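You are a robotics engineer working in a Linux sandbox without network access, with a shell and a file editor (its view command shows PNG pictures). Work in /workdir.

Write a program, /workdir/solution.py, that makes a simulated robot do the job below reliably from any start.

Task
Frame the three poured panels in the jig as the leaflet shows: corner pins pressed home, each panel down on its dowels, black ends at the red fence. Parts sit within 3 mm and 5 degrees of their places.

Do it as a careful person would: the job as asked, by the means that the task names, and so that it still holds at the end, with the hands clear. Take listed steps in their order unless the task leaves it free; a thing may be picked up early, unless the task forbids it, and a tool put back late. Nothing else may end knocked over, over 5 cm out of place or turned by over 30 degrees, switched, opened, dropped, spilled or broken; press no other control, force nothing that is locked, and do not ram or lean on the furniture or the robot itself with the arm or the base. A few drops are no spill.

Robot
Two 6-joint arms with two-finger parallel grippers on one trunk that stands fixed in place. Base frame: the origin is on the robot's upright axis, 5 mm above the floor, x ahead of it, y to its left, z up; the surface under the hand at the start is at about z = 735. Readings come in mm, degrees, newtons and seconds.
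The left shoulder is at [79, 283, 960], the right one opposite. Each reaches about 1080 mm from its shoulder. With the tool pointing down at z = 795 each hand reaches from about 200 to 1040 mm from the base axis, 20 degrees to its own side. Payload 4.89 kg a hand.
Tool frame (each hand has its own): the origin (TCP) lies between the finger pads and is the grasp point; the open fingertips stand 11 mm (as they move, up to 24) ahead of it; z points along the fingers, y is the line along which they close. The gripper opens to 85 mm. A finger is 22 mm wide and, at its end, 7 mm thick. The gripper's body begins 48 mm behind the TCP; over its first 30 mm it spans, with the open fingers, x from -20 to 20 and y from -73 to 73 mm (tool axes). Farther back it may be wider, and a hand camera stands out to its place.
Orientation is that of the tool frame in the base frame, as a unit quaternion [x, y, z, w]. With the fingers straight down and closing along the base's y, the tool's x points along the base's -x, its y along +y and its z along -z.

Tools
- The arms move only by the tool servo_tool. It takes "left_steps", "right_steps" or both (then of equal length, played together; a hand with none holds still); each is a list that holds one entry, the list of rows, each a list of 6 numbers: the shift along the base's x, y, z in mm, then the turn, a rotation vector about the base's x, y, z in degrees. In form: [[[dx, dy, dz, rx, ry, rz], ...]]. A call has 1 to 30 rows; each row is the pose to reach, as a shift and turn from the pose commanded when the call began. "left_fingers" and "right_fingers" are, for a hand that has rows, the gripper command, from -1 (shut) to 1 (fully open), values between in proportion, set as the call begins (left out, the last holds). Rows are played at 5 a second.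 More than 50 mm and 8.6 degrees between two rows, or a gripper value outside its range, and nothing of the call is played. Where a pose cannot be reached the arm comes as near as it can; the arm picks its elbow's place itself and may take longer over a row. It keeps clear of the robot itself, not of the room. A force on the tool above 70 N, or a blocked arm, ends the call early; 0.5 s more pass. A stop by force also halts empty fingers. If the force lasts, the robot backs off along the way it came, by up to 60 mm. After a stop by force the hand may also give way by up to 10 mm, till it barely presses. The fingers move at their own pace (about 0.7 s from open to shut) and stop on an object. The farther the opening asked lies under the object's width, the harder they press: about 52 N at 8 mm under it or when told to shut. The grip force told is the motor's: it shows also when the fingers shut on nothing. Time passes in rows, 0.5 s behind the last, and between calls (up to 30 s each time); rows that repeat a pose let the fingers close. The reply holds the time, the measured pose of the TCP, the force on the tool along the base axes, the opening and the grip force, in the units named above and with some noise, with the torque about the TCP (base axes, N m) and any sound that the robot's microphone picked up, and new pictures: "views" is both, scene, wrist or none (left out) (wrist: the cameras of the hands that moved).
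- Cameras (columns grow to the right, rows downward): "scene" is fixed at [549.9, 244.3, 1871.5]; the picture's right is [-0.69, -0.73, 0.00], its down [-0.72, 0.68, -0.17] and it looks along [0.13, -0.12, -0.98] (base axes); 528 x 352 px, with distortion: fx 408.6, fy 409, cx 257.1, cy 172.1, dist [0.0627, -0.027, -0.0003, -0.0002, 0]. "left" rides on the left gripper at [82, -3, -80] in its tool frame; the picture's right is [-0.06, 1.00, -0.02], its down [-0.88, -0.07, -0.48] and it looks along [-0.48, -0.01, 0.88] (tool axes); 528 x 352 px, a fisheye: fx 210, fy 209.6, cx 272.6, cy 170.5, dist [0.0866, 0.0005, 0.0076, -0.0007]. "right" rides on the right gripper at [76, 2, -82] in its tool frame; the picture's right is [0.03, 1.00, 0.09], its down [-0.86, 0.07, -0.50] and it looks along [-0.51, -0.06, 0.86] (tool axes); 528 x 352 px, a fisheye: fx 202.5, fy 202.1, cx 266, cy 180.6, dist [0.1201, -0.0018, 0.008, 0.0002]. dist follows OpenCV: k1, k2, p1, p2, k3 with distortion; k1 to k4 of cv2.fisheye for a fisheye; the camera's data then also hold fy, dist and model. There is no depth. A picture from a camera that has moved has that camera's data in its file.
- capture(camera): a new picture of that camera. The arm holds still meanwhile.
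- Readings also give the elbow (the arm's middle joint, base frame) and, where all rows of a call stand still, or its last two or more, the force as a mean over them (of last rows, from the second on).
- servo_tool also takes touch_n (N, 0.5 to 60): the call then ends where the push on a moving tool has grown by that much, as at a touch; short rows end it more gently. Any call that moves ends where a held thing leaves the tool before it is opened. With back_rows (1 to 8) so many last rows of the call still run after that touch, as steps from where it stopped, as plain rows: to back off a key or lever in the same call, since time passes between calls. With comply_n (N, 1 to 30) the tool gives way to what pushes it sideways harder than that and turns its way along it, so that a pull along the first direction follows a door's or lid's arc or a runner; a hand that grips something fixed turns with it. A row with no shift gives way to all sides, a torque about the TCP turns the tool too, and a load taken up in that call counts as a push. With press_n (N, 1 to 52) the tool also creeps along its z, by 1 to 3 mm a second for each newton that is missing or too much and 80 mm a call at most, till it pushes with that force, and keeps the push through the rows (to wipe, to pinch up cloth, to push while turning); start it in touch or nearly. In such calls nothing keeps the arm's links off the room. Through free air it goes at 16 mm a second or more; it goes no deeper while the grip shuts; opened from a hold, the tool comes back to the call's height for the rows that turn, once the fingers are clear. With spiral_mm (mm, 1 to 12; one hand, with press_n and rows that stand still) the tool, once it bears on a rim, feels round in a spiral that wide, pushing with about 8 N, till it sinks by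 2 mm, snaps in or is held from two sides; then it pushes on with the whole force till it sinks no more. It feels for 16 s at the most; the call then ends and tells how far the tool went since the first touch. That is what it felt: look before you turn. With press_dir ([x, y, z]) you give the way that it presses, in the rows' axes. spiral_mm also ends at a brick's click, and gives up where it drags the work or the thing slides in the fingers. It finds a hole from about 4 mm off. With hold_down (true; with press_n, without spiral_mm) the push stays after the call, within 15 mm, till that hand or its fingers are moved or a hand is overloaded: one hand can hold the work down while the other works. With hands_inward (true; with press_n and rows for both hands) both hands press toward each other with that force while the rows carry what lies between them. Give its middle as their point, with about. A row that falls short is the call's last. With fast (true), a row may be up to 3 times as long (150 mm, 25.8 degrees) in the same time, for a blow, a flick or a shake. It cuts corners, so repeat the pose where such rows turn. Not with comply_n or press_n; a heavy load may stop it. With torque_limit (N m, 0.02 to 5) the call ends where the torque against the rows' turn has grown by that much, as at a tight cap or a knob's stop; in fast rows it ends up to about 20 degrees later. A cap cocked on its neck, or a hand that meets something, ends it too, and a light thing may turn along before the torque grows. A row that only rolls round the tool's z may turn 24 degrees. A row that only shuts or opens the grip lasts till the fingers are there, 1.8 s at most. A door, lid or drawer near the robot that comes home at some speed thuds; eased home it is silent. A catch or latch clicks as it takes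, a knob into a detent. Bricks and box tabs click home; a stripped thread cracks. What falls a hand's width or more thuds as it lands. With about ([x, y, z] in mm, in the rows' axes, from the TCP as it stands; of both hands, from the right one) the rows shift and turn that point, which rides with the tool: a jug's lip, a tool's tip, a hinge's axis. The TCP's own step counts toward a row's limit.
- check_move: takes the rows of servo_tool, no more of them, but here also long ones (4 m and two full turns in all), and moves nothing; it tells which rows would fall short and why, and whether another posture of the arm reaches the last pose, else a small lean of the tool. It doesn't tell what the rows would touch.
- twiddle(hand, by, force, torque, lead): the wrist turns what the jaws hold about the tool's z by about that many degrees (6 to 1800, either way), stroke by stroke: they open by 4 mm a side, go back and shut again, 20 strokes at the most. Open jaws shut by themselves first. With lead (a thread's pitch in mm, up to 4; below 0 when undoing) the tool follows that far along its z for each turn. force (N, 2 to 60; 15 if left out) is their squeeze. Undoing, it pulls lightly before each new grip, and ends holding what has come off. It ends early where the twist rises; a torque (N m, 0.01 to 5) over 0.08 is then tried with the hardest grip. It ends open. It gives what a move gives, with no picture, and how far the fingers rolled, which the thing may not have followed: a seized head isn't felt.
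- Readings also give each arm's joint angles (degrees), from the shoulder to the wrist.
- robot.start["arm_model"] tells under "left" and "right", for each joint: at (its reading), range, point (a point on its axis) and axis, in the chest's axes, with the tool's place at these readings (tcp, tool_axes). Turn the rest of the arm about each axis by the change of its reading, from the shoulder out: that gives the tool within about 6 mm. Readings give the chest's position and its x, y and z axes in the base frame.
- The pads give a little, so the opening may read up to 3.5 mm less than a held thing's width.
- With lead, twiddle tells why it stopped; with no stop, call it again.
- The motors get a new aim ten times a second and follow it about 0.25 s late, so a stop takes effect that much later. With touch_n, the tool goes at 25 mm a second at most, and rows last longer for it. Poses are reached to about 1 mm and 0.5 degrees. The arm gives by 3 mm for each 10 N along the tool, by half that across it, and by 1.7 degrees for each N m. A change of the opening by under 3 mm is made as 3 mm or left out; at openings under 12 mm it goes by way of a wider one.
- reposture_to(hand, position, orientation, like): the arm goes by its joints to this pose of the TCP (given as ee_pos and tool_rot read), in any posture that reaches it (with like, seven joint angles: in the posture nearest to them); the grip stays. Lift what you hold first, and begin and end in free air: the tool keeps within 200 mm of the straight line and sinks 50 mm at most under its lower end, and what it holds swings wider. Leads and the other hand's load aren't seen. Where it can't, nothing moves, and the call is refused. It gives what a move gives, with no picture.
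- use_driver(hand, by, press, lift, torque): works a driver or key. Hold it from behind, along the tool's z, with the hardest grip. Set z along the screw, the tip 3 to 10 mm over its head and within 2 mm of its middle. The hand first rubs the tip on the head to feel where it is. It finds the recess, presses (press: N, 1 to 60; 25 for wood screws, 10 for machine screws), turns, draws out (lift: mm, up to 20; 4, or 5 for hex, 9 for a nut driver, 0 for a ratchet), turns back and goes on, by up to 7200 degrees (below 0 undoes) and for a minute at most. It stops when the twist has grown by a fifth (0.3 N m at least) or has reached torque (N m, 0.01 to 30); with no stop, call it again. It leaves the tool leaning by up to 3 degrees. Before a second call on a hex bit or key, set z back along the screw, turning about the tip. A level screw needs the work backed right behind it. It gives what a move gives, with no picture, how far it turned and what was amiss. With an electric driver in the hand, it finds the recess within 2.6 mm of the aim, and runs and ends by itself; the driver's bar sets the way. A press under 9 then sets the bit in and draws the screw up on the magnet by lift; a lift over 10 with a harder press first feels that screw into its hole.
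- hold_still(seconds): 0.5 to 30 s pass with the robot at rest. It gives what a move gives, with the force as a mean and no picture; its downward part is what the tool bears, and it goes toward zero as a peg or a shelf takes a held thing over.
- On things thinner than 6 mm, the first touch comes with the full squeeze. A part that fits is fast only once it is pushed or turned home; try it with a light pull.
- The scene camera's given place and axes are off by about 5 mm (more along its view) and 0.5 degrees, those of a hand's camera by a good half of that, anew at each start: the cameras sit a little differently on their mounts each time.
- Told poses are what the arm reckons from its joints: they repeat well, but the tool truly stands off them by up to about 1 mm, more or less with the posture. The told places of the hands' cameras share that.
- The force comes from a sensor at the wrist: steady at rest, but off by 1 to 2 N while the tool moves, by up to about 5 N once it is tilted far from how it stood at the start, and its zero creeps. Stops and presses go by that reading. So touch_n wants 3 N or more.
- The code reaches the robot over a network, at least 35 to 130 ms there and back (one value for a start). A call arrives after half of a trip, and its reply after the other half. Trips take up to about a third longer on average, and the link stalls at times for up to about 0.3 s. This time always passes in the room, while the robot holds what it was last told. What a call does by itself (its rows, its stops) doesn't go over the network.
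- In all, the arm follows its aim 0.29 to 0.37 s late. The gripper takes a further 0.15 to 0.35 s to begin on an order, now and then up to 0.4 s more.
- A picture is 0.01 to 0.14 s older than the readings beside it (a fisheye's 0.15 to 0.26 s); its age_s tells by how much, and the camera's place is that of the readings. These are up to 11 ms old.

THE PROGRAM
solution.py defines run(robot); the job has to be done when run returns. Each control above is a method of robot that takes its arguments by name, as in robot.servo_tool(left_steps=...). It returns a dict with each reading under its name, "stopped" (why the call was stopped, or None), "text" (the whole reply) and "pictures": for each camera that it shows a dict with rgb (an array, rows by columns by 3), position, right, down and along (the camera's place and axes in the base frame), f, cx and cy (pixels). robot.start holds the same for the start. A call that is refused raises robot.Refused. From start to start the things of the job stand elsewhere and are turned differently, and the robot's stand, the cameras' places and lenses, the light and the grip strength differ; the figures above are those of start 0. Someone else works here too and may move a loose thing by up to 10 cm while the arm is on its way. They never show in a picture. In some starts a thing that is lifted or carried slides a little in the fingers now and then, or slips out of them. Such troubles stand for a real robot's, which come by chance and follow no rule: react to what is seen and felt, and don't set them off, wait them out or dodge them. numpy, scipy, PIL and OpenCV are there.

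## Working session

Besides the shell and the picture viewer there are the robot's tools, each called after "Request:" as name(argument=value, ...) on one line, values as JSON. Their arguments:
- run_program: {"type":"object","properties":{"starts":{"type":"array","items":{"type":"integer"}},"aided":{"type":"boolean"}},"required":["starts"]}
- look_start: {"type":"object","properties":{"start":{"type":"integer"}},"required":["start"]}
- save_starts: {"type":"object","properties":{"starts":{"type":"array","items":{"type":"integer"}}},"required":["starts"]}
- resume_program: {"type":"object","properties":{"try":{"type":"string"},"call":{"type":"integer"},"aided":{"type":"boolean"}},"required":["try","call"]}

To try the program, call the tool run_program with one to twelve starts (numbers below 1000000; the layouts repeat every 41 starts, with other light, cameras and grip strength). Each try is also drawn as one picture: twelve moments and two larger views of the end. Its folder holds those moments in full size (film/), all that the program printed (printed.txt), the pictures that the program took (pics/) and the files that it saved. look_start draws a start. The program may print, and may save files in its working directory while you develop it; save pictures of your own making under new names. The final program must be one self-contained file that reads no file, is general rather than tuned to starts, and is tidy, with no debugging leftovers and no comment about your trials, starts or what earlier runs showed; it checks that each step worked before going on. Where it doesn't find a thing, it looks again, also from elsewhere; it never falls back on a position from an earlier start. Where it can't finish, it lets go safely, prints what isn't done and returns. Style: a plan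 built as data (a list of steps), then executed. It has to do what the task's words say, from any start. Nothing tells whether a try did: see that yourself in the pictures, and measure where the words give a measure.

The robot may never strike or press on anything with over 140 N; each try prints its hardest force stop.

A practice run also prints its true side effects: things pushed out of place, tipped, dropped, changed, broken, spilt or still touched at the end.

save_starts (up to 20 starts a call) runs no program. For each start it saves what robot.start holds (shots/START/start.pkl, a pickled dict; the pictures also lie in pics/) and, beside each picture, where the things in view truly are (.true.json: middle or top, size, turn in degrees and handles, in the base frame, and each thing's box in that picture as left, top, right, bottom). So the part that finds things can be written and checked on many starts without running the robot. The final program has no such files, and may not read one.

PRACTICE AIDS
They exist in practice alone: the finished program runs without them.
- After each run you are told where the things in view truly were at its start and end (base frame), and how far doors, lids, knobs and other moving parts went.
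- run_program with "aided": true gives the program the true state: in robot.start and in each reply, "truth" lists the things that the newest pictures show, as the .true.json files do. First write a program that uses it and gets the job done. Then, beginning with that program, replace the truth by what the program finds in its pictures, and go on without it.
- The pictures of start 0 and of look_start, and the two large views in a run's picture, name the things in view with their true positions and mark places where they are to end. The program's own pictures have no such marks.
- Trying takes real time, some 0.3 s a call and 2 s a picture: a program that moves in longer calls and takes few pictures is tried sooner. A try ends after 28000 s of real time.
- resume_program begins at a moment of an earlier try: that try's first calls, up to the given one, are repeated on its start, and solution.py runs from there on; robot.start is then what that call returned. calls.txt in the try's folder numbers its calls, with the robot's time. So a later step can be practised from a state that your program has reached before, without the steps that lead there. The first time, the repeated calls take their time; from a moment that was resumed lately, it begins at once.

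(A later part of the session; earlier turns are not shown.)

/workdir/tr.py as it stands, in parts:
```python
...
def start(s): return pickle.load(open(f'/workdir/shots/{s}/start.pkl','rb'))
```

View /workdir/v/b.png

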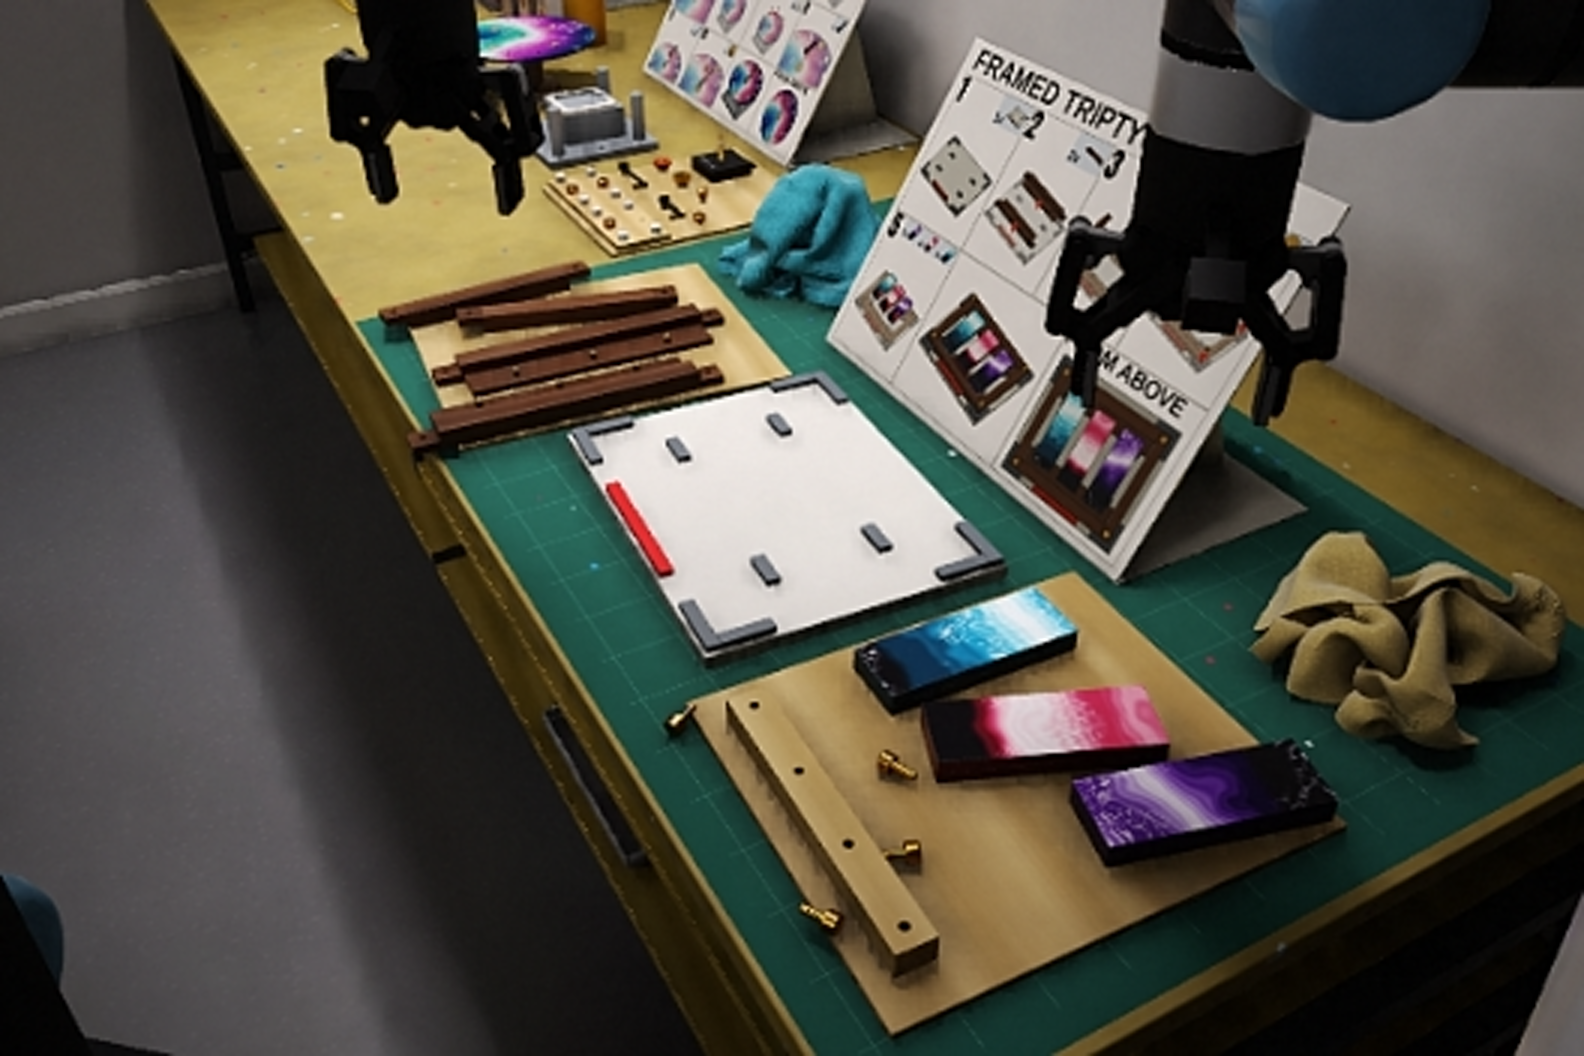

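```bash
cd /workdir; cat > lib0.py <<'E'
import numpy as np, cv2, pickle
from scipy.spatial.transform import Rotation as Rot
def down(yaw, tilt=0.0):
    """tool x along yaw (camera side); tilt>0 leans the body toward the camera side's opposite (camera up)"""
    c,s=np.cos(np.radians(yaw)),np.sin(np.radians(yaw))
    R=np.array([[c,s,0],[s,-c,0],[0,0,-1.]]).T
    return R@Rot.from_euler('y',tilt,degrees=True).as_matrix()
class A:
    def __init__(s,robot,hand):
        s.r=robot;s.h=hand;s.last=robot.start
        s.p=np.array(s.last[hand+'_ee_pos']);s.R=Rot.from_quat(s.last[hand+'_tool_rot']).as_matrix()
    def go(s,p,R=None,step=45,n=None,hold=0,**kw):
        p=np.array(p,float); R=s.R if R is None else R
        rv=Rot.from_matrix(R@s.R.T).as_rotvec(degrees=True); d=p-s.p
        n=n or int(max(1,np.ceil(np.linalg.norm(d)/step),np.ceil(np.linalg.norm(rv)/8)))
        rows=[list(np.r_[d,rv]*min(i+1,n)/n) for i in range(n+hold)]
        if 'f' in kw: kw[s.h+'_fingers']=kw.pop('f')
        s.last=o=s.r.servo_tool(**{s.h+'_steps':[rows]},**kw)
        s.p,s.R=p,R
        if o['stopped']:
            s.p=np.array(o[s.h+'_ee_pos']);s.R=Rot.from_quat(o[s.h+'_tool_rot']).as_matrix()
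        print('go',p.round(1),'->',o[s.h+'_ee_pos'],'F',o[s.h+'_force'],'w',o[s.h+'_grip_width'],o['stopped'],o['clock'],o[s.h+'_joint angles'])
        return o
    def cap(s):
        return s.r.capture(camera=s.h)
E
cat > ex1.py <<'E'
def run(robot):
    L=A(robot,'left')
    print(robot.start['truth'])
    out=[]
    def look(c,z,yaw,tilt=0,back=45):
        R=down(yaw,tilt)
        p=np.array([c[0],c[1],745.])-R[:,2]*(z-745)-R[:,0]*back
        o=L.go(p,R,hold=1)
        o=L.cap(); out.append(o)
        return o
    o=look((729,86),950,152); print(L.last['text']); print(o['text']); print(o.keys())
    look((729,86),850,152)
    look((729,86),850,62)
    look((729,86),850,152)
    look((729,86),850,242)
    look((729,86),850,152)
    L.go((760,50,950),down(140,20)); out.append(L.cap())
    look((930,300),900,135)
    look((896,268),800,135)
    look((820,340),790,135)
    look((820,340),810,135,30)
    look((896,268),810,225,30)
    look((896,268),900,180,0)
    look((537,-92),900,135,0)
    look((537,-92),800,135,0)
    look((478,9),790,135,0,back=30)
    look((478,9),775,180,0,back=40)
    look((600,-170),830,135,0)
    L.go(L.p,f=-1,hold=5); out.append(L.cap())
    L.go(L.p,f=-0.7,hold=5); out.append(L.cap())
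    L.go(L.p,f=0,hold=5); out.append(L.cap())
    print(robot.check_move(left_steps=[[[0,0,0,0,0,0],[600,0,0,0,0,0]]]))
    print(robot.check_move(left_steps=[[[0,0,50,0,0,0],[-400,100,50,0,0,0]]]))
    pickle.dump(out,open('out.pkl','wb'))
E
cat lib0.py ex1.py > solution.py
```

```text
(no output)
```

Request:
run_program(starts=[0], aided=true)

```text
start 0: the program ran to its end; ended at 52 s after 44 calls; force stops 0; side effects: none; picture: runs/005_start0/film.png
truly, at the start (base frame, mm): framing jig middle [729.0, 86.0, 744.0], turned -118.0 degrees; long frame bar middle [951.0, 317.0, 750.0], turned 136.0 degrees; short frame bar middle [1000.0, 442.0, 750.0], turned -35.0 degrees; long frame bar middle [896.0, 268.0, 750.0], turned 138.0 degrees; short frame bar middle [993.0, 371.0, 750.0], turned 135.0 degrees; teal poured panel middle [494.0, -275.0, 749.0], turned -124.0 degrees; pink poured panel middle [549.0, -221.0, 749.0], turned -129.0 degrees; purple poured panel middle [624.0, -151.0, 749.0], turned -113.0 degrees; corner pin middle [537.0, -92.0, 747.0], turned -107.0 degrees; corner pin middle [478.0, 9.0, 741.0], turned 95.0 degrees; corner pin middle [431.0, -200.0, 747.0], turned 32.0 degrees; corner pin middle [362.0, -130.0, 741.0], turned -78.0 degrees; panel board middle [542.0, -201.0, 747.0], turned -124.0 degrees; frame bar board middle [962.0, 338.0, 738.0], turned -129.0 degrees; yellow towel middle [765.0, -400.0, 759.0], its own corners [[713.0, -309.0, 757.0], [697.0, -426.0, 736.0], [852.0, -449.0, 736.0], [759.0, -310.0, 736.0]], 19% lying open
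truly, at the end (base frame, mm): framing jig middle [729.0, 86.0, 744.0], turned -118.0 degrees; long frame bar middle [951.0, 317.0, 750.0], turned 136.0 degrees; short frame bar middle [1000.0, 442.0, 750.0], turned -35.0 degrees; long frame bar middle [896.0, 268.0, 750.0], turned 138.0 degrees; short frame bar middle [993.0, 371.0, 750.0], turned 135.0 degrees; teal poured panel middle [494.0, -275.0, 749.0], turned -124.0 degrees; pink poured panel middle [591.0, -259.0, 749.0], turned -129.0 degrees; purple poured panel middle [624.0, -151.0, 749.0], turned -113.0 degrees; corner pin middle [535.0, -92.0, 747.0], turned 163.0 degrees; corner pin middle [478.0, 9.0, 741.0], turned 95.0 degrees; corner pin middle [432.0, -201.0, 747.0], turned -57.0 degrees; panel board middle [542.0, -201.0, 747.0], turned -124.0 degrees; yellow towel middle [765.0, -400.0, 759.0], its own corners [[713.0, -309.0, 757.0], [697.0, -426.0, 736.0], [852.0, -449.0, 736.0], [759.0, -310.0, 736.0]], 19% lying open; framing leaflet middle [979.0, -147.0, 868.0], turned -127.0 degrees
ture reaches the last pose from here; it does with the tool turned by [-9.0, 9.0, -8.0] degrees about the base axes)', 'truth': [{'name': 'framing jig', 'centre': [729.0, 86.0, 744.0], 'size': [289.0, 225.0, 17.0], 'yaw': -118.0, 'tilt': 0, 'foot_top_z': [735.0, 752.0]}, {'name': 'long frame bar', 'centre': [951.0, 317.0, 750.0], 'size': [262.0, 50.0, 17.0], 'yaw': 136.0, 'tilt': 0, 'foot_top_z': [741.0, 758.0]}, {'name': 'short frame bar', 'centre': [1000.0, 442.0, 750.0], 'size': [198.0, 21.0, 17.0], 'yaw': -35.0, 'tilt': 0, 'foot_top_z': [741.0, 758.0]}, {'name': 'long frame bar', 'centre': [896.0, 268.0, 750.0], 'size': [262.0, 50.0, 17.0], 'yaw': 138.0, 'tilt': 0, 'foot_top_z': [741.0, 758.0]}, {'name':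 'short frame bar', 'centre': [993.0, 371.0, 750.0], 'size': [198.0, 21.0, 17.0], 'yaw': 135.0, 'tilt': 0, 'foot_top_z': [741.0, 758.0]}, {'name': 'teal poured panel', 'centre': [494.0, -275.0, 749.0], 'size': [48.0, 136.0, 17.0], 'yaw': -124.0, 'tilt': 0, 'foot_top_z': [741.0, 758.0]}, {'name': 'pink poured panel', 'centre': [591.0, -259.0, 749.0], 'size': [48.0, 136.0, 17.0], 'yaw': -129.0, 'tilt': 0, 'foot_top_z': [741.0, 758.0]}, {'name': 'purple poured panel', 'centre': [624.0, -151.0, 749.0], 'size': [48.0, 136.0, 17.0], 'yaw': -113.0, 'tilt': 0, 'foot_top_z': [741.0, 758.0]}, {'name': 'corner pin', 'centre': [535.0, -92.0, 747.0], 'size': [13.0, 13.0, 23.0], 'yaw': 163.0, 'tilt': 90, 'foot_top_z': [739.0, 755.0]}, {'name': 'corner pin', 'centre': [478.0, 9.0, 741.0], 'size': [13.0, 13.0, 23.0], 'yaw': 95.0, 'tilt': 90, 'foot_top_z': [735.0, 747.0]}, {'name': 'corner pin', 'centre': [432.0, -201.0, 747.0], 'size': [13.0, 13.0, 23.0], 'yaw': -57.0, 'tilt': 90, 'foot_top_z': [739.0, 755.0]}, {'name': 'corner pin', 'centre': [362.0, -130.0, 741.0], 'size': [13.0, 13.0, 23.0], 'yaw': -78.0, 'tilt': 90, 'foot_top_z': [735.0, 747.0]}, {'name': 'panel board', 'centre': [542.0, -201.0, 747.0], 'size': [252.0, 291.0, 24.0], 'yaw': -124.0, 'tilt': 0, 'foot_top_z': [735.0, 759.0]}, {'name': 'yellow towel', 'centre': [765.0, -400.0, 759.0], 'corners': [[713.0, -309.0, 757.0], [670.0, -435.0, 758.0], [847.0, -493.0, 741.0], [852.0, -340.0, 736.0]], 'top_z': 814.0, 'own_corners': [[713.0, -309.0, 757.0], [697.0, -426.0, 736.0], [852.0, -449.0, 736.0], [759.0, -310.0, 736.0]], 'lies_open': 0.19}, {'name': 'framing leaflet', 'centre': [979.0, -147.0, 868.0], 'size': [421.0, 193.0, 266.0], 'yaw': -127.0, 'tilt': 0, 'foot_top_z': [735.0, 1001.0]}], 'pictures': {}}
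```

```bash
cd /workdir; ls runs/005_start0 runs/005_start0/*/; cut -c1-700 runs/005_start0/printed.txt; head -5 runs/005_start0/calls.txt
```

```text
runs/005_start0:
calls.txt
film
film.png
out.pkl
pics
printed.txt
solution.py

runs/005_start0/film/:
00_0s.png
01_8s.png
02_15s.png
03_15s.png
04_20s.png
05_26s.png
06_32s.png
07_37s.png
08_43s.png
09_43s.png
10_49s.png
11_52s.png

runs/005_start0/pics/:
000_left.json
000_left.png
000_right.json
000_right.png
000_scene.json
000_scene.png
002_left.json
002_left.png
004_left.json
004_left.png
007_left.json
007_left.png
009_left.json
009_left.png
012_left.json
012_left.png
014_left.json
014_left.png
017_left.json
017_left.png
019_left.json
019_left.png
021_left.json
021_left.png
024_left.json
024_left.png
026_left.json
026_left.png
028_left.json
028_left.png
031_left.json
031_left.png
033_left.json
033_left.png
036_left.json
036_left.png
038_left.json
038_left.png
040_left.json
040_left.png
043_left.json
043_left.png
045_left.json
045_left.png
048_left.json
048_left.png
050_left.json
050_left.png
[{'name': 'framing jig', 'centre': [729.0, 86.0, 744.0], 'size': [289.0, 225.0, 17.0], 'yaw': -118.0, 'tilt': 0, 'foot_top_z': [735.0, 752.0]}, {'name': 'long frame bar', 'centre': [951.0, 317.0, 750.0], 'size': [262.0, 50.0, 17.0], 'yaw': 136.0, 'tilt': 0, 'foot_top_z': [741.0, 758.0]}, {'name': 'short frame bar', 'centre': [1000.0, 442.0, 750.0], 'size': [198.0, 21.0, 17.0], 'yaw': -35.0, 'tilt': 0, 'foot_top_z': [741.0, 758.0]}, {'name': 'long frame bar', 'centre': [896.0, 268.0, 750.0], 'size': [262.0, 50.0, 17.0], 'yaw': 138.0, 'tilt': 0, 'foot_top_z': [741.0, 758.0]}, {'name': 'short frame bar', 'centre': [993.0, 371.0, 750.0], 'size': [198.0, 21.0, 17.0], 'yaw': 135.0, 'tilt': 0, 'foo
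go [768.7  64.9 950. ] -> [768.4, 64.7, 950.0] F [-0.3, 0.0, 0.3] w 85.0 None 2.5 [16.9, 44.1, 0.0, 56.7, 100.8, 90.2, -10.9]
clock: 2.5
left_ee_pos: [768.4, 64.7, 950.0]
left_tool_rot: [0.24, 0.971, 0.002, 0.0]
left_force: [-0.3, 0.0, 0.3]
left_wrist_torque: [0.0, -0.04, 0.0]
left_grip_width: 85.0
left_grip_force: 0.1
left_joint angles: [16.9, 44.1, 0.0, 56.7, 100.8, 90.2, -10.9]
left_elbow: [341.1, 327.1, 1264.9]
right_ee_pos: [527.9, -186.7, 1063.8]
right_tool_rot: [0.0, 1.0, 0.0, 0.0]
right_force: [0.1, 1.0, -0.2]
right_wrist_torque: [-0.13, 0.04, -0.01]
right_grip_width: 85.0
right_grip_force: 0.0
right_joint angles: [11.6, 2.9, 0.0, 98.6, 101.5, 90.0, 11.6]
right_elbow: [80.0, -409.0, 1384.2]
left joints allow a turn about the tool's z of: [160.0, -180.0]
chest position: [0.1, -0.2, 959.9]
chest axes: [[1.0, -0.0001, 0.0001], [0.0001, 1.0, 0.0], [-0.0001, 0.0, 1.0]]
taken
dict_keys(['stopped', 'text', 'taken', 'truth', 'pictures'])
go [768.7  64.9 850. ] -> [768.8, 64.4, 849.9] F [-0.2, -0.4, 0.5] w 85.0 None 4.2 [16.9, 48.6, 0.0, 63.8, 112.5, 90.1, -10.8]
go [707.9  46.3 850. ] -> [707.8, 46.3, 850.0] F [0.6, -0.5, 0.0] w 85.0 None 7.8 [19.6, 42.5, 0.0, 75.0, 117.7, 89.9, -98.2]
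go [768.7  64.9 850. ] -> [768.6, 65.0, 849.8] F [-0.4, 0.0, -0.2] w 85.0 None 11.3 [16.9, 48.6, 0.0, 63.8, 112.4, 90.1, -11.2]
go [750.1 125.7 850. ] -> [750.2, 125.8, 849.4] F [-0.1, -0.8, 0.1] w 85.0 None 14.8 [12.8, 42.9, 0.0, 74.4, 117.4, 90.1, 74.6]
go [768.7  64.9 850. ] -> [768.3, 65.1, 849.7] F [-0.4, 0.3, -0.2] w 85.0 None 18.3 [16.9, 48.6, 0.0, 63.8, 112.3, 90.1, -11.2]
go [760.  50. 950.] -> [759.9, 50.6, 950.2] F [0.0, 0.2, -0.2] w 85.0 None 19.8 [20.1, 63.1, 0.0, 18.5, 62.9, 96.5, -18.9]
go [961.8 268.2 900. ] -> [945.4, 252.9, 903.2] F [-0.2, -0.4, -0.3] w 85.0 None 22.3 [2.4, 74.4, 0.0, 5.1, 78.7, 91.1, -42.3]
go [927.8 236.2 800. ] -> [911.5, 221.2, 802.9] F [-0.2, -0.4, 0.3] w 85.0 None 24.0 [4.6, 65.4, 0.0, 38.0, 102.6, 91.1, -40.1]
go [851.8 308.2 790. ] -> [835.4, 293.3, 793.4] F [0.1, -0.7, -0.1] w 85.0 None 25.9 [-0.2, 51.7, 0.0, 66.9, 117.9, 91.1, -44.9]
go [870.5 289.5 778.8] -> [854.3, 274.2, 782.4] F [-0.2, 0.4, 0.2] w 85.0 None 27.9 [6.5, 81.3, 0.0, 7.6, 63.8, 109.0, -33.9]
go [946.5 318.5 778.8] -> [854.3, 274.7, 781.9] F [-0.2, 0.3, 0.1] w 85.0 None 29.1 [6.3, 83.5, 0.0, 3.1, 61.1, 108.5, -33.0]
go [941. 268. 900.] -> [848.2, 224.6, 903.3] F [0.3, 0.2, -1.0] w 85.0 None 31.6 [14.8, 47.5, 0.0, 72.8, 140.4, 127.2, -71.7]
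go [ 568.8 -123.8  900. ] -> [476.6, -167.0, 903.6] F [0.6, 0.1, -0.8] w 85.0 None 35.3 [55.3, 36.7, 0.0, 94.3, 154.6, 125.8, -77.3]
go [ 568.8 -123.8  800. ] -> [476.7, -167.2, 802.9] F [0.1, -0.3, 0.2] w 85.0 None 37.0 [55.2, 46.6, 0.0, 95.4, 165.6, 125.8, -77.3]
go [499.2 -12.2 790. ] -> [407.2, -55.2, 793.1] F [0.2, -0.7, -0.2] w 85.0 None 38.7 [54.5, 38.4, 0.0, 118.7, 181.2, 125.5, -78.2]
go [518.   9. 775.] -> [425.5, -34.0, 778.1] F [0.2, -0.2, -0.5] w 85.0 None 41.1 [53.4, 40.5, 0.0, 100.3, 128.5, 130.5, -21.9]
go [ 631.8 -201.8  830. ] -> [539.4, -244.9, 832.9] F [0.1, -0.1, -0.7] w 85.0 None 43.4 [54.7, 53.2, 0.0, 74.8, 151.5, 125.5, -77.7]
go [ 631.8 -201.8  830. ] -> [539.2, -244.9, 833.0] F [0.0, -0.2, -0.5] w 0.0 None 46.5 [54.7, 53.2, 0.0, 74.8, 151.7, 125.5, -77.7]
go [ 631.8 -201.8  830. ] -> [539.2, -244.9, 833.0] F [0.0, 0.0, -0.4] w 12.9 None 49.2 [54.7, 53.2, 0.0, 74.8, 151.7, 125.5, -77.7]
go [ 631.8 -201.8  830. ] -> [539.2, -244.9, 833.0] F [0.1, -0.2, -0.5] w 42.9 None 52.0 [54.7, 53.2, 0.0, 74.8, 151.7, 125.5, -77.7]
{'stopped': None, 'text': 'left hand would fall short: row 2 (row 2: the arm would meet the other arm; short by 469.0 mm and 0.0 degrees; no clear posture reaches the last pose from here)', 'left hand would fall short': 'row 2 (row 2: the arm would meet the other arm; short by 469.0 mm and 0.0 degrees; no clear posture reaches the last pose from here)', 'truth': [{'name': 'framing jig', 'centre': [729.0, 86.0, 744.0], 'size': [289.0, 225.0, 17.0], 'yaw': -118.0, 'tilt': 0, 'foot_top_z': [735.0, 752.0]}, {'name': 'long frame bar', 'centre': [951.0, 317.0, 750.0], 'size': [262.0, 50.0, 17.0], 'yaw': 136.0, 'tilt': 0, 'foot_top_z': [741.0, 758.0]}, {'name': 'short frame bar', 'centre': [1000.0,
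{'stopped': None, 'text': 'left hand would fall short: row 2 (row 2: the arm would meet the other arm; short by 116.0 mm and 0.0 degrees; no clear posture reaches the last pose from here; it does with the tool turned by [-9.0, 9.0, -8.0] degrees about the base axes)', 'left hand would fall short': 'row 2 (row 2: the arm would meet the other arm; short by 116.0 mm and 0.0 degrees; no clear posture reaches the last pose from here; it does with the tool turned by [-9.0, 9.0, -8.0] degrees about the base axes)', 'truth': [{'name': 'framing jig', 'centre': [729.0, 86.0, 744.0], 'size': [289.0, 225.0, 17.0], 'yaw': -118.0, 'tilt': 0, 'foot_top_z': [735.0, 752.0]}, {'name': 'long frame bar', 'centr
1 2.5 s servo_tool
2 2.6 s capture
3 4.2 s servo_tool
4 4.3 s capture
5 7.8 s servo_tool
```

View /workdir/runs/005_start0/film.png

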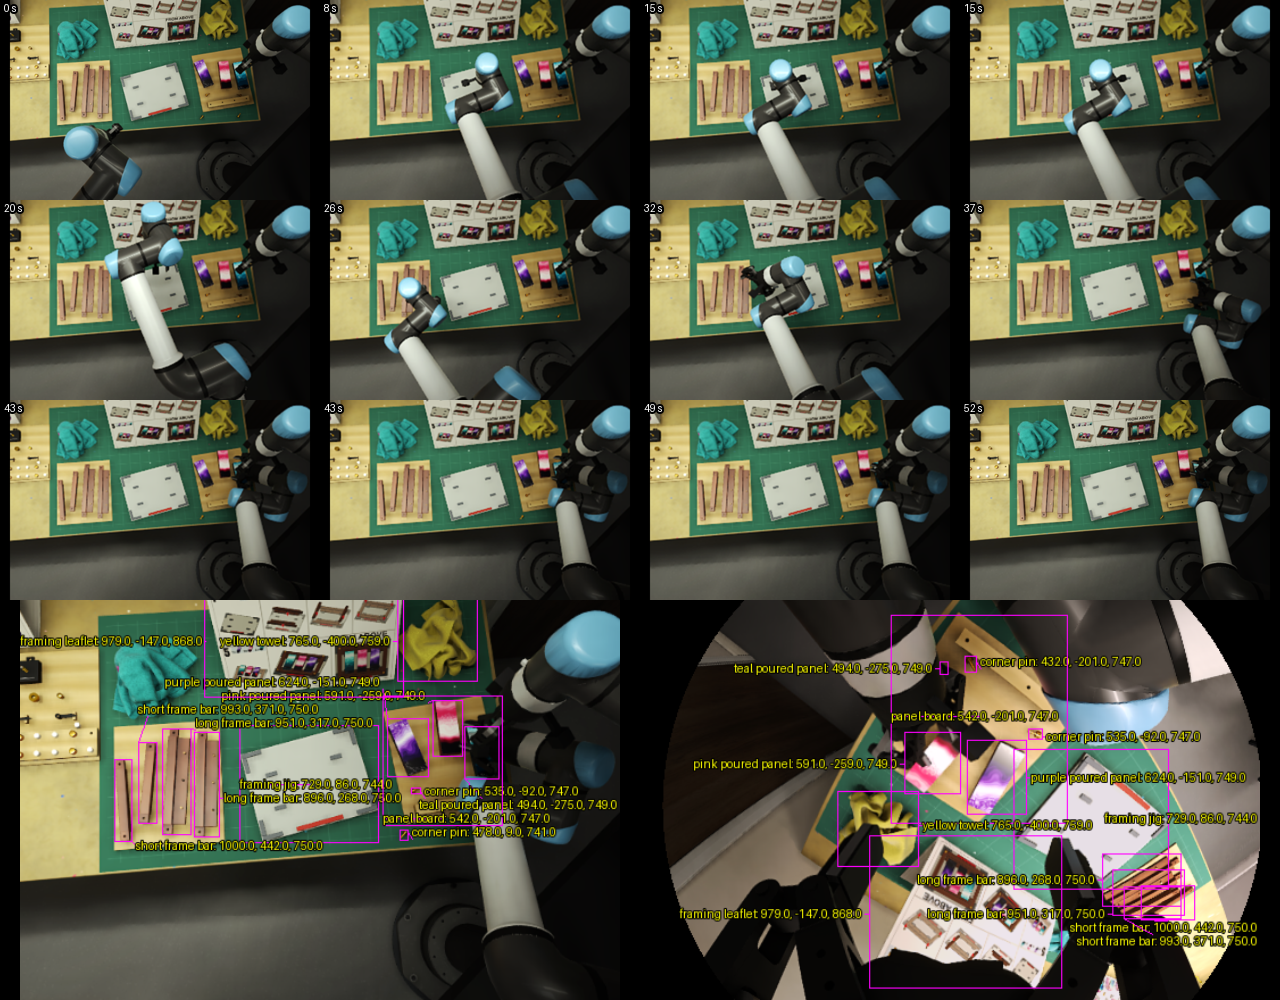

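```bash
cd /workdir; cat > mont.py <<'E'
import sys,cv2,numpy as np,glob
def mont(files,out,cols=2,k=1.5):
    ims=[]
    for f in files:
        im=cv2.imread(f) if isinstance(f,str) else f
        im=cv2.resize(im,None,fx=k,fy=k,interpolation=cv2.INTER_CUBIC)
        if isinstance(f,str): cv2.putText(im,f.split('/')[-1][:-4],(3,14),0,.5,(0,255,255),1)
        ims.append(im)
    H=max(i.shape[0] for i in ims);W=max(i.shape[1] for i in ims)
    ims=[cv2.copyMakeBorder(i,0,H-i.shape[0],0,W-i.shape[1],0) for i in ims]
    while len(ims)%cols: ims.append(np.zeros_like(ims[0]))
    cv2.imwrite(out,np.vstack([np.hstack(ims[i:i+cols]) for i in range(0,len(ims),cols)]))
if __name__=='__main__':
    d=glob.glob('runs/'+sys.argv[1]+'_*')[0]; cols=int(sys.argv[2]);k=float(sys.argv[3])
    fs=[g for a in sys.argv[4:] for g in sorted(glob.glob(f'{d}/pics/{int(a):03d}_*.png'))]
    mont(fs,'v/m.png',cols,k)
E
python3 mont.py 005 2 1.6 4 7 17 21 24 26
```

```text
(no output)
```

View /workdir/v/m.png

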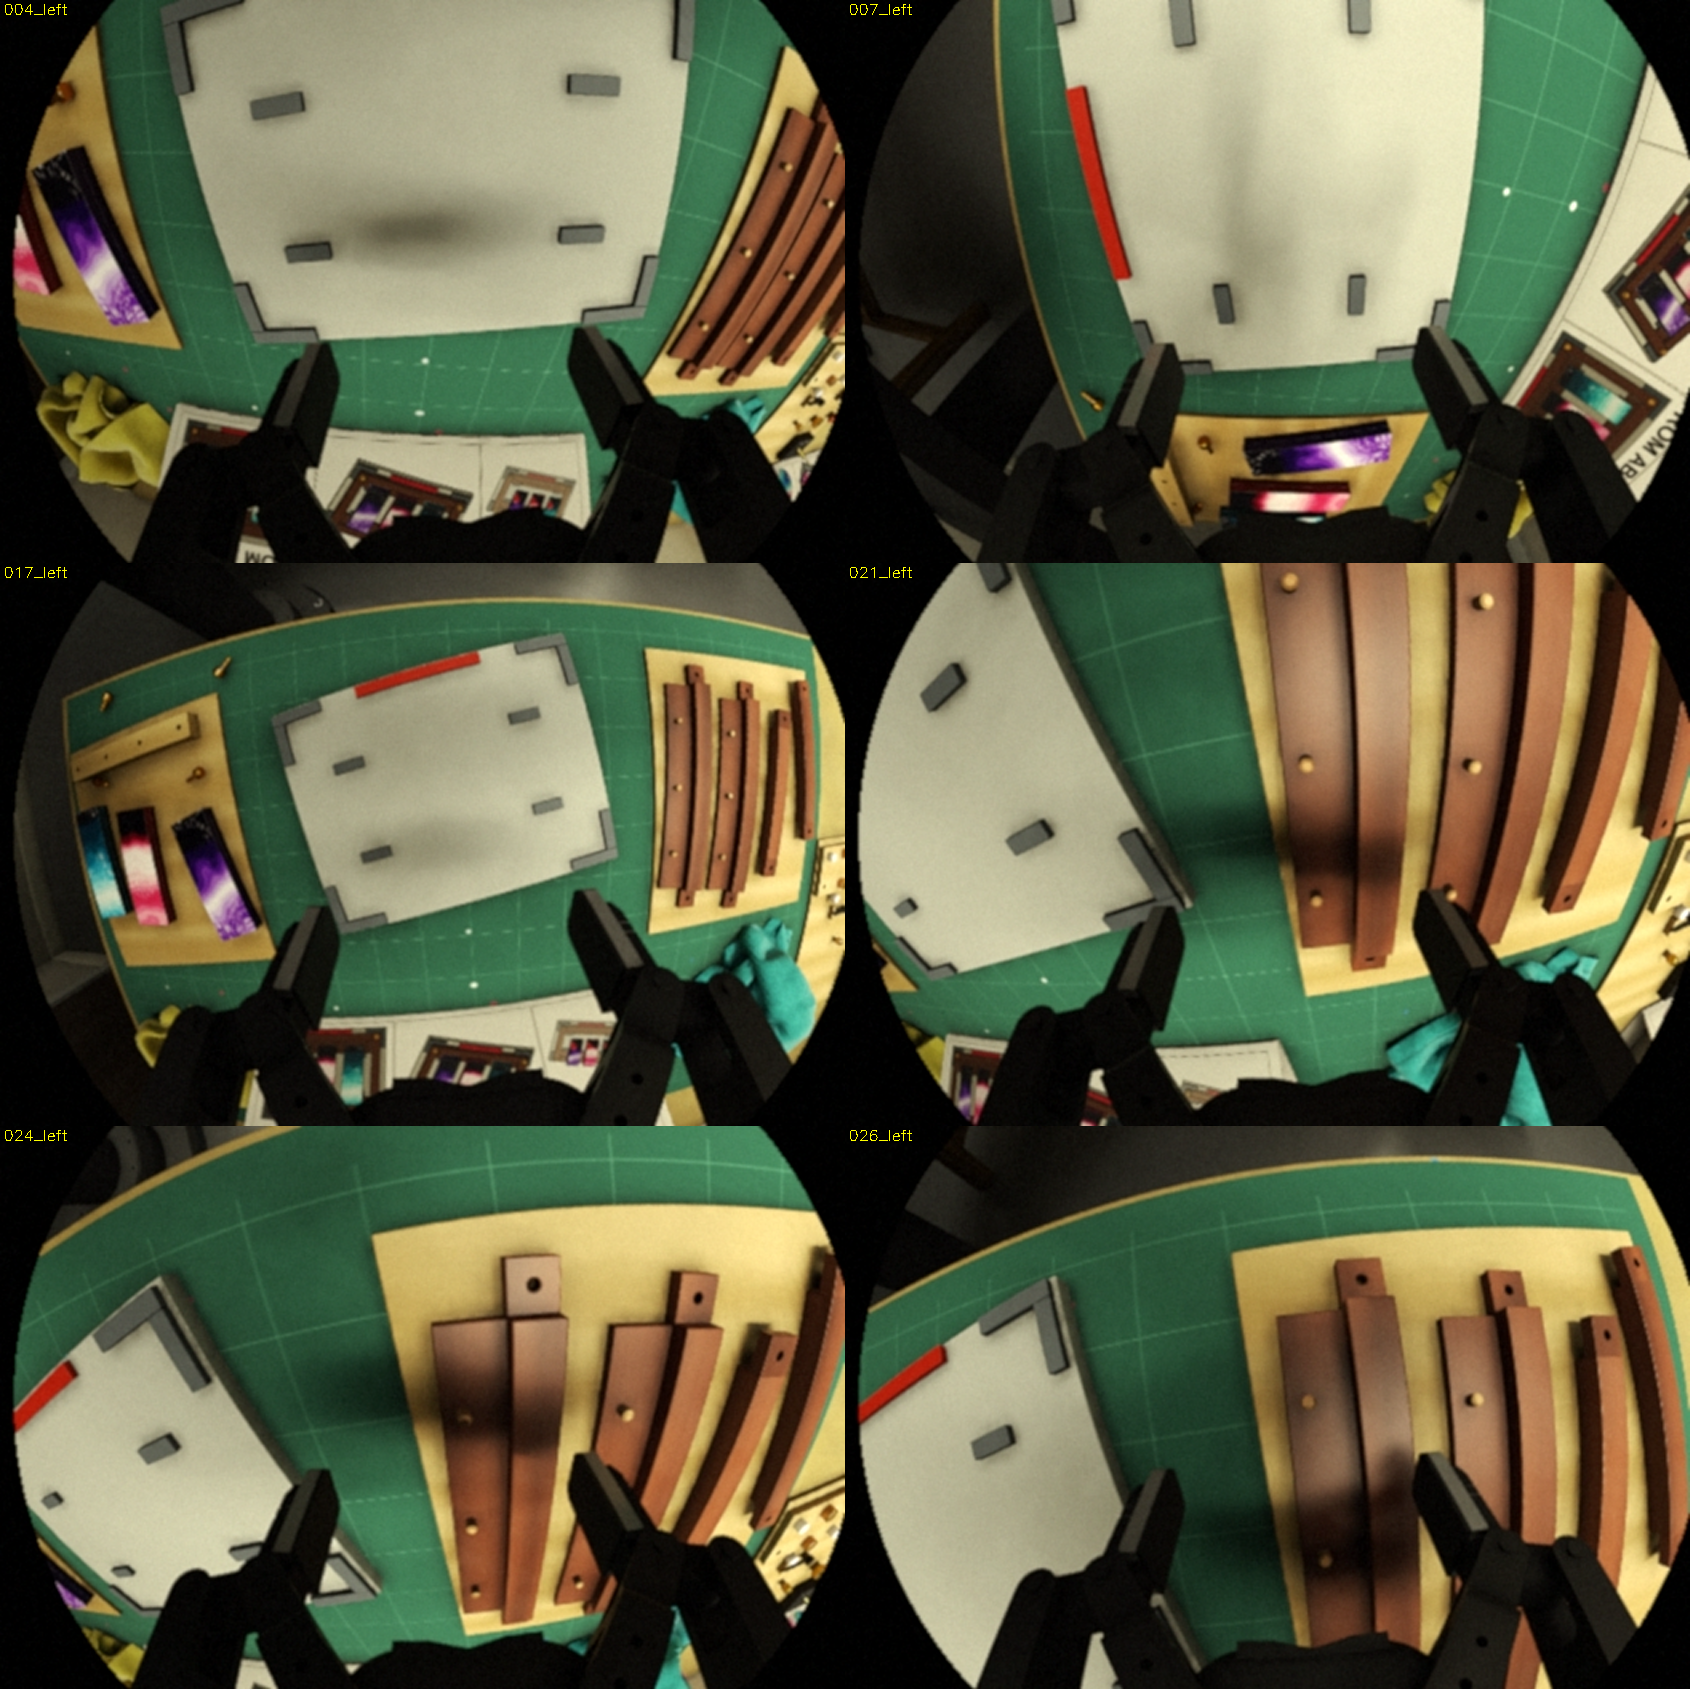

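```bash
cd /workdir; mkdir -p src; cat > src/a_geom.py <<'E'
import itertools
from dataclasses import dataclass, field

import cv2
import numpy as np
from scipy import ndimage
from scipy.spatial.transform import Rotation

UP = np.array([0.0, 0.0, 1.0])


# ---------------------------------------------------------------- poses (4 x 4, mm and degrees)

def unit(v):
    v = np.asarray(v, float)
    return v / np.maximum(np.linalg.norm(v, axis=-1, keepdims=True), 1e-9)


def wrap(angle):
    return (angle + 180.0) % 360.0 - 180.0


def heading(v):
    return np.degrees(np.arctan2(v[1], v[0]))


def level(angle):
    """The level unit vector with this heading."""
    return np.array([np.cos(np.radians(angle)), np.sin(np.radians(angle)), 0.0])


def angle_between(a, b):
    return np.degrees(np.arccos(np.clip(unit(a) @ unit(b), -1, 1)))


def turn(vector):
    return Rotation.from_rotvec(np.asarray(vector, float), degrees=True).as_matrix()


def turn_of(matrix):
    return Rotation.from_matrix(matrix[:3, :3]).as_rotvec(degrees=True)


def pose(place=(0, 0, 0), axes=np.eye(3)):
    result = np.eye(4)
    result[:3, :3], result[:3, 3] = axes, place
    return result


def flat_pose(place, yaw):
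    return pose(place, turn(UP * yaw))


def inverse(T):
    return pose(-T[:3, :3].T @ T[:3, 3], T[:3, :3].T)


def apply(T, points):
    return np.asarray(points, float) @ T[:3, :3].T + T[:3, 3]


def shifted(T, by):
    return pose(T[:3, 3] + by, T[:3, :3])


def swing(a, b):
    """The shortest turn that takes direction a to direction b, as a rotation vector."""
    return unit(np.cross(a, b)) * angle_between(a, b)


def tool_axes(yaw, pitch=0.0):
    """Fingers down, the camera's side toward yaw; a pitch points the fingers toward that side."""
    x = level(yaw)
    return np.column_stack([x, np.cross(-UP, x), -UP]) @ turn([0, pitch, 0])
E
cat > lib1.py <<'E'
import pickle
class Arm:
    def __init__(self, robot, side):
        self.robot, self.side = robot, side
        self.sign = 1 if side == 'left' else -1
        self.base = np.array(robot.start['chest position']) + robot.start['arm_model'][side]['point'][0]
        self.note(robot.start); self.log=[]
    def note(self, r):
        self.reply = r
        self.tool = pose(r[self.side+'_ee_pos'], Rotation.from_quat(r[self.side+'_tool_rot']).as_matrix())
        self.q = r[self.side+'_joint angles']; self.F=r[self.side+'_force']; self.w=r[self.side+'_grip_width']
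    def ik(self, T):
        z = T[:3,2]; W = T[:3,3] - 242*z - self.base
        r = np.hypot(*W[:2])
        if r < 150: return None
        h = heading(W) + self.sign*np.degrees(np.arcsin(134/r))
        u, v = level(h), level(h+90)
        a = unit(np.cross(z, v))
        P = W - 100*a
        pu, pz = P@u, P[2]
        c = (pu*pu+pz*pz-425**2-392**2)/(2*425*392)
        if abs(c) > 1: return None
        q4 = np.degrees(np.arccos(c))
        q2 = np.degrees(np.arctan2(pu,pz) - np.arctan2(392*np.sqrt(1-c*c), 425+392*c))
        q5 = q2+q4+np.degrees(np.arctan2(a[2], a@u))
        q6 = 90+self.sign*np.degrees(np.arcsin(z@v))
        q7 = self.sign*np.degrees(np.arctan2(T[:3,0]@np.cross(z,a), -T[:3,0]@a))
        return np.array([-self.sign*h,q2,q4,q5,q6,q7])
    def go(self, T, step=45, hold=0, quiet=False, **kw):
        A = self.tool
        q = self.ik(T)
        if q is None: print('UNREACHABLE', T[:3,3]); return None
        la, lb = swing(-UP, A[:3,2]), swing(-UP, T[:3,2])
        ya, yb = heading(turn(-la)@A[:3,0]), heading(turn(-lb)@T[:3,0])
        guess = self.sign*((q[5]-q[0])-(self.q[6]-self.q[0]))
        dy = guess+wrap(yb-ya-guess)
        d = T[:3,3]-A[:3,3]
        n = int(max(1,np.ceil(np.linalg.norm(d)/step),np.ceil((abs(dy)+np.linalg.norm(lb-la))/8)))
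        Ts = [pose(A[:3,3]+d*t, turn(la+(lb-la)*t)@tool_axes(ya+dy*t)) for t in np.minimum(np.arange(1,n+1+hold)/n,1)]
        if 'f' in kw: kw[self.side+'_fingers']=kw.pop('f')/42.5-1
        for i in range(0,len(Ts),30):
            rows=[[*(X[:3,3]-A[:3,3]),*turn_of(X[:3,:3]@A[:3,:3].T)] for X in Ts[i:i+30]]
            self.note(self.robot.servo_tool(**{self.side+'_steps':[rows]},**kw)); A=Ts[i:i+30][-1]
            if self.reply['stopped']: break
        self.say('go',T[:3,3].round(1),q.round(0))
        return self.reply
    def say(self,*a):
        extra={k:v for k,v in self.reply.items() if not k.startswith(('left','right','chest','text','truth','pictures','clock','stopped'))}
        print(*a,'->',self.tool[:3,3],'F',self.F,'w',self.w,self.reply['stopped'],self.reply['clock'],extra or '')
    def rel(self, d, n=1, hold=0, r=(0,0,0), **kw):
        if 'f' in kw: kw[self.side+'_fingers']=kw.pop('f')/42.5-1
        rows=[list(np.r_[d,r]*min(i+1,n)/n) for i in range(n+hold)]
        self.note(self.robot.servo_tool(**{self.side+'_steps':[rows]},**kw)); self.say('rel',np.round(d,1),kw)
        return self.reply
    def cap(self):
        o=self.robot.capture(camera=self.side)
        self.log.append(dict(pic=o['pictures'][self.side],tool=self.tool,w=self.w,truth=o.get('truth')))
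        pickle.dump(self.log,open(self.side+'.pkl','wb'))
        return o
E
cat > ex2.py <<'E'
def run(robot):
    L=Arm(robot,'left');R=Arm(robot,'right')
    print(L.ik(L.tool),L.q,R.ik(R.tool),R.q)
    def look(A,c,dist,yaw,pitch=0,back=45):
        X=tool_axes(yaw,pitch)
        if A.go(pose(np.array([c[0],c[1],c[2] if len(c)>2 else 745.])-X[:,2]*dist-X[:,0]*back,X),hold=1):
            print(A.q); A.cap()
    for c in [(537,-92),(478,9),(431,-200)]:
        look(R,c,45,150,0,35)
    look(R,(478,9),45,200,-30,35)
    look(R,(600,-170),80,150,0)
    look(R,(520,-200),160,150,0)
    R.go(pose([380,-420,1100],tool_axes(180,-40)));R.cap()
    R.go(pose([380,-420,1100],tool_axes(110,-40)));R.cap()
    R.go(pose([380,-420,1100],tool_axes(180)))
    J=(729,86)
    for yaw,pitch,d in [(152,0,130),(62,0,130),(0,0,130),(152,-30,110),(242,0,130),(310,0,130),(310,30,100),(242,30,100),(62,30,100)]:
        look(L,J,d,yaw,pitch,25)
    look(L,(940,-110,860),170,143,-45,0)
    look(L,(870,-170,810),90,143,-45,0)
    look(L,J,130,152,0,25)
    Jp=flat_pose([729,86,745],-118)
    for c in [(-120,-80,0),(120,-80,0),(0,-90,0),(120,80,0)]:
        look(L,apply(Jp,c),50,152,0,35)
    look(L,apply(Jp,(-120,-90,0)),45,152,-35,15)
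    # finger lengths on the jig plate
    for w in [85,60,40,20,12,0]:
        L.go(pose([729,86,780],tool_axes(152)),f=w,hold=3)
        L.rel([0,0,-30],30,touch_n=3); L.rel([0,0,0],3)
        L.cap()
        L.rel([0,0,10],1,hold=2)
    for p in [20,-20,-45,45]:
        L.go(pose([729,86,785],tool_axes(62,p)),f=12,hold=3)
        L.rel([0,0,-30],30,touch_n=3); L.rel([0,0,0],3)
        L.cap()
        L.rel([0,0,10],1,hold=2)
    L.go(pose([729,86,900],tool_axes(152)))
E
cat src/a_geom.py lib1.py ex2.py > solution.py
```

```text
(no output)
```

Request:
run_program(starts=[0], aided=true)

```text
start 0: the program ran to its end; ended at 175 s after 103 calls; force stops 0; side effects: none; picture: runs/006_start0/film.png
truly, at the start (base frame, mm): framing jig middle [729.0, 86.0, 744.0], turned -118.0 degrees; long frame bar middle [951.0, 317.0, 750.0], turned 136.0 degrees; short frame bar middle [1000.0, 442.0, 750.0], turned -35.0 degrees; long frame bar middle [896.0, 268.0, 750.0], turned 138.0 degrees; short frame bar middle [993.0, 371.0, 750.0], turned 135.0 degrees; teal poured panel middle [494.0, -275.0, 749.0], turned -124.0 degrees; pink poured panel middle [549.0, -221.0, 749.0], turned -129.0 degrees; purple poured panel middle [624.0, -151.0, 749.0], turned -113.0 degrees; corner pin middle [537.0, -92.0, 747.0], turned -107.0 degrees; corner pin middle [478.0, 9.0, 741.0], turned 95.0 degrees; corner pin middle [431.0, -200.0, 747.0], turned 32.0 degrees; corner pin middle [362.0, -130.0, 741.0], turned -78.0 degrees; panel board middle [542.0, -201.0, 747.0], turned -124.0 degrees; frame bar board middle [962.0, 338.0, 738.0], turned -129.0 degrees; yellow towel middle [765.0, -400.0, 759.0], its own corners [[713.0, -309.0, 757.0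], [697.0, -426.0, 736.0], [852.0, -449.0, 736.0], [759.0, -310.0, 736.0]], 19% lying open
truly, at the end (base frame, mm): framing jig middle [729.0, 86.0, 744.0], turned -118.0 degrees; long frame bar middle [951.0, 317.0, 750.0], turned 136.0 degrees; short frame bar middle [1000.0, 442.0, 750.0], turned -35.0 degrees; long frame bar middle [896.0, 268.0, 750.0], turned 138.0 degrees; short frame bar middle [993.0, 371.0, 750.0], turned 135.0 degrees; teal poured panel middle [494.0, -275.0, 749.0], turned -124.0 degrees; pink poured panel middle [549.0, -221.0, 749.0], turned -129.0 degrees; purple poured panel middle [624.0, -151.0, 749.0], turned -113.0 degrees; corner pin middle [537.0, -92.0, 747.0], turned -107.0 degrees; corner pin middle [478.0, 9.0, 741.0], turned 95.0 degrees; corner pin middle [431.0, -200.0, 747.0], turned 32.0 degrees; corner pin middle [362.0, -130.0, 741.0], turned -78.0 degrees; framing leaflet middle [979.0, -147.0, 868.0], turned -127.0 degrees; panel board middle [542.0, -201.0, 747.0], turned -124.0 degrees; frame bar board middle [962.0, 338.0, 738.0], turned -129.0 degrees
he force on the tool changed by as much as was asked; the commanded pose now lies on the row's line, as far along as the tool got 128.4 
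rel [0 0 0] {} -> [729.1  86.3 769.6] F [0.0, -0.3, 0.4] w 0.0 None 129.7 
rel [ 0  0 10] {} -> [729.1  86.1 779.7] F [-0.2, -0.1, -0.4] w 0.0 None 131.3 
go [729.  86. 785.] [ 23.  49.  77. 128. 110. -96.] -> [729.5  86.  785.2] F [-0.2, 0.2, -0.4] w 12.1 None 135.5 
rel [  0   0 -30] {'touch_n': 3} -> [729.5  85.9 772.3] F [0.1, 0.3, 0.8] w 12.1 stopped in row 15 (left hand): the force on the tool changed by as much as was asked; the commanded pose now lies on the row's line, as far along as the tool got 139.0 
rel [0 0 0] {} -> [729.5  85.8 772.3] F [0.1, -0.1, 0.5] w 12.1 None 140.4 
rel [ 0  0 10] {} -> [729.4  86.  782.2] F [-0.1, -0.1, -0.8] w 12.1 None 141.9 
go [729.  86. 785.] [  10.   48.   76.  117.   71. -109.] -> [729.2  86.3 784.6] F [-0.2, -0.4, 0.1] w 12.1 None 144.3 
rel [  0   0 -30] {'touch_n': 3} -> [728.6  85.8 772.1] F [-0.1, -0.3, 1.2] w 12.1 stopped in row 16 (left hand): the force on the tool changed by as much as was asked; the commanded pose now lies on the row's line, as far along as the tool got 148.1 
rel [0 0 0] {} -> [728.7  85.8 772.2] F [-0.6, 0.3, 2.3] w 12.1 None 149.5 
rel [ 0  0 10] {} -> [728.7  86.1 782.4] F [-0.1, -0.1, 0.1] w 12.1 None 151.0 
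go [729.  86. 785.] [   4.   53.   70.  102.   50. -123.] -> [729.4  85.8 785.1] F [0.0, -0.4, 0.4] w 12.1 None 153.2 
rel [  0   0 -30] {'touch_n': 3} -> [729.9  85.7 770.6] F [0.3, -0.8, 1.6] w 12.1 stopped in row 18 (left hand): the force on the tool changed by as much as was asked; the commanded pose now lies on the row's line, as far along as the tool got 157.3 
rel [0 0 0] {} -> [729.9  85.7 770.7] F [0.2, -0.5, 1.0] w 12.1 None 158.7 
rel [ 0  0 10] {} -> [729.3  86.2 780.6] F [-0.1, -0.6, 0.1] w 12.1 None 160.2 
go [729.  86. 785.] [ 29.  55.  74. 128. 135. -88.] -> [729.   85.8 785.1] F [-0.2, 0.6, -1.0] w 12.1 None 164.0 
rel [  0   0 -30] {'touch_n': 3} -> [729.2  85.6 770.8] F [0.3, 0.4, 0.4] w 12.1 stopped in row 17 (left hand): the force on the tool changed by as much as was asked; the commanded pose now lies on the row's line, as far along as the tool got 168.1 
rel [0 0 0] {} -> [729.2  85.6 770.9] F [0.2, 0.3, -0.1] w 12.1 None 169.5 
rel [ 0  0 10] {} -> [729.3  85.8 780.6] F [0.2, 0.3, -0.9] w 12.1 None 171.0 
go [729.  86. 900.] [ 16.  40.  72. 112.  90. -12.] -> [728.4  86.3 900.3] F [0.2, -0.1, -0.2] w 12.1 None 175.2
```

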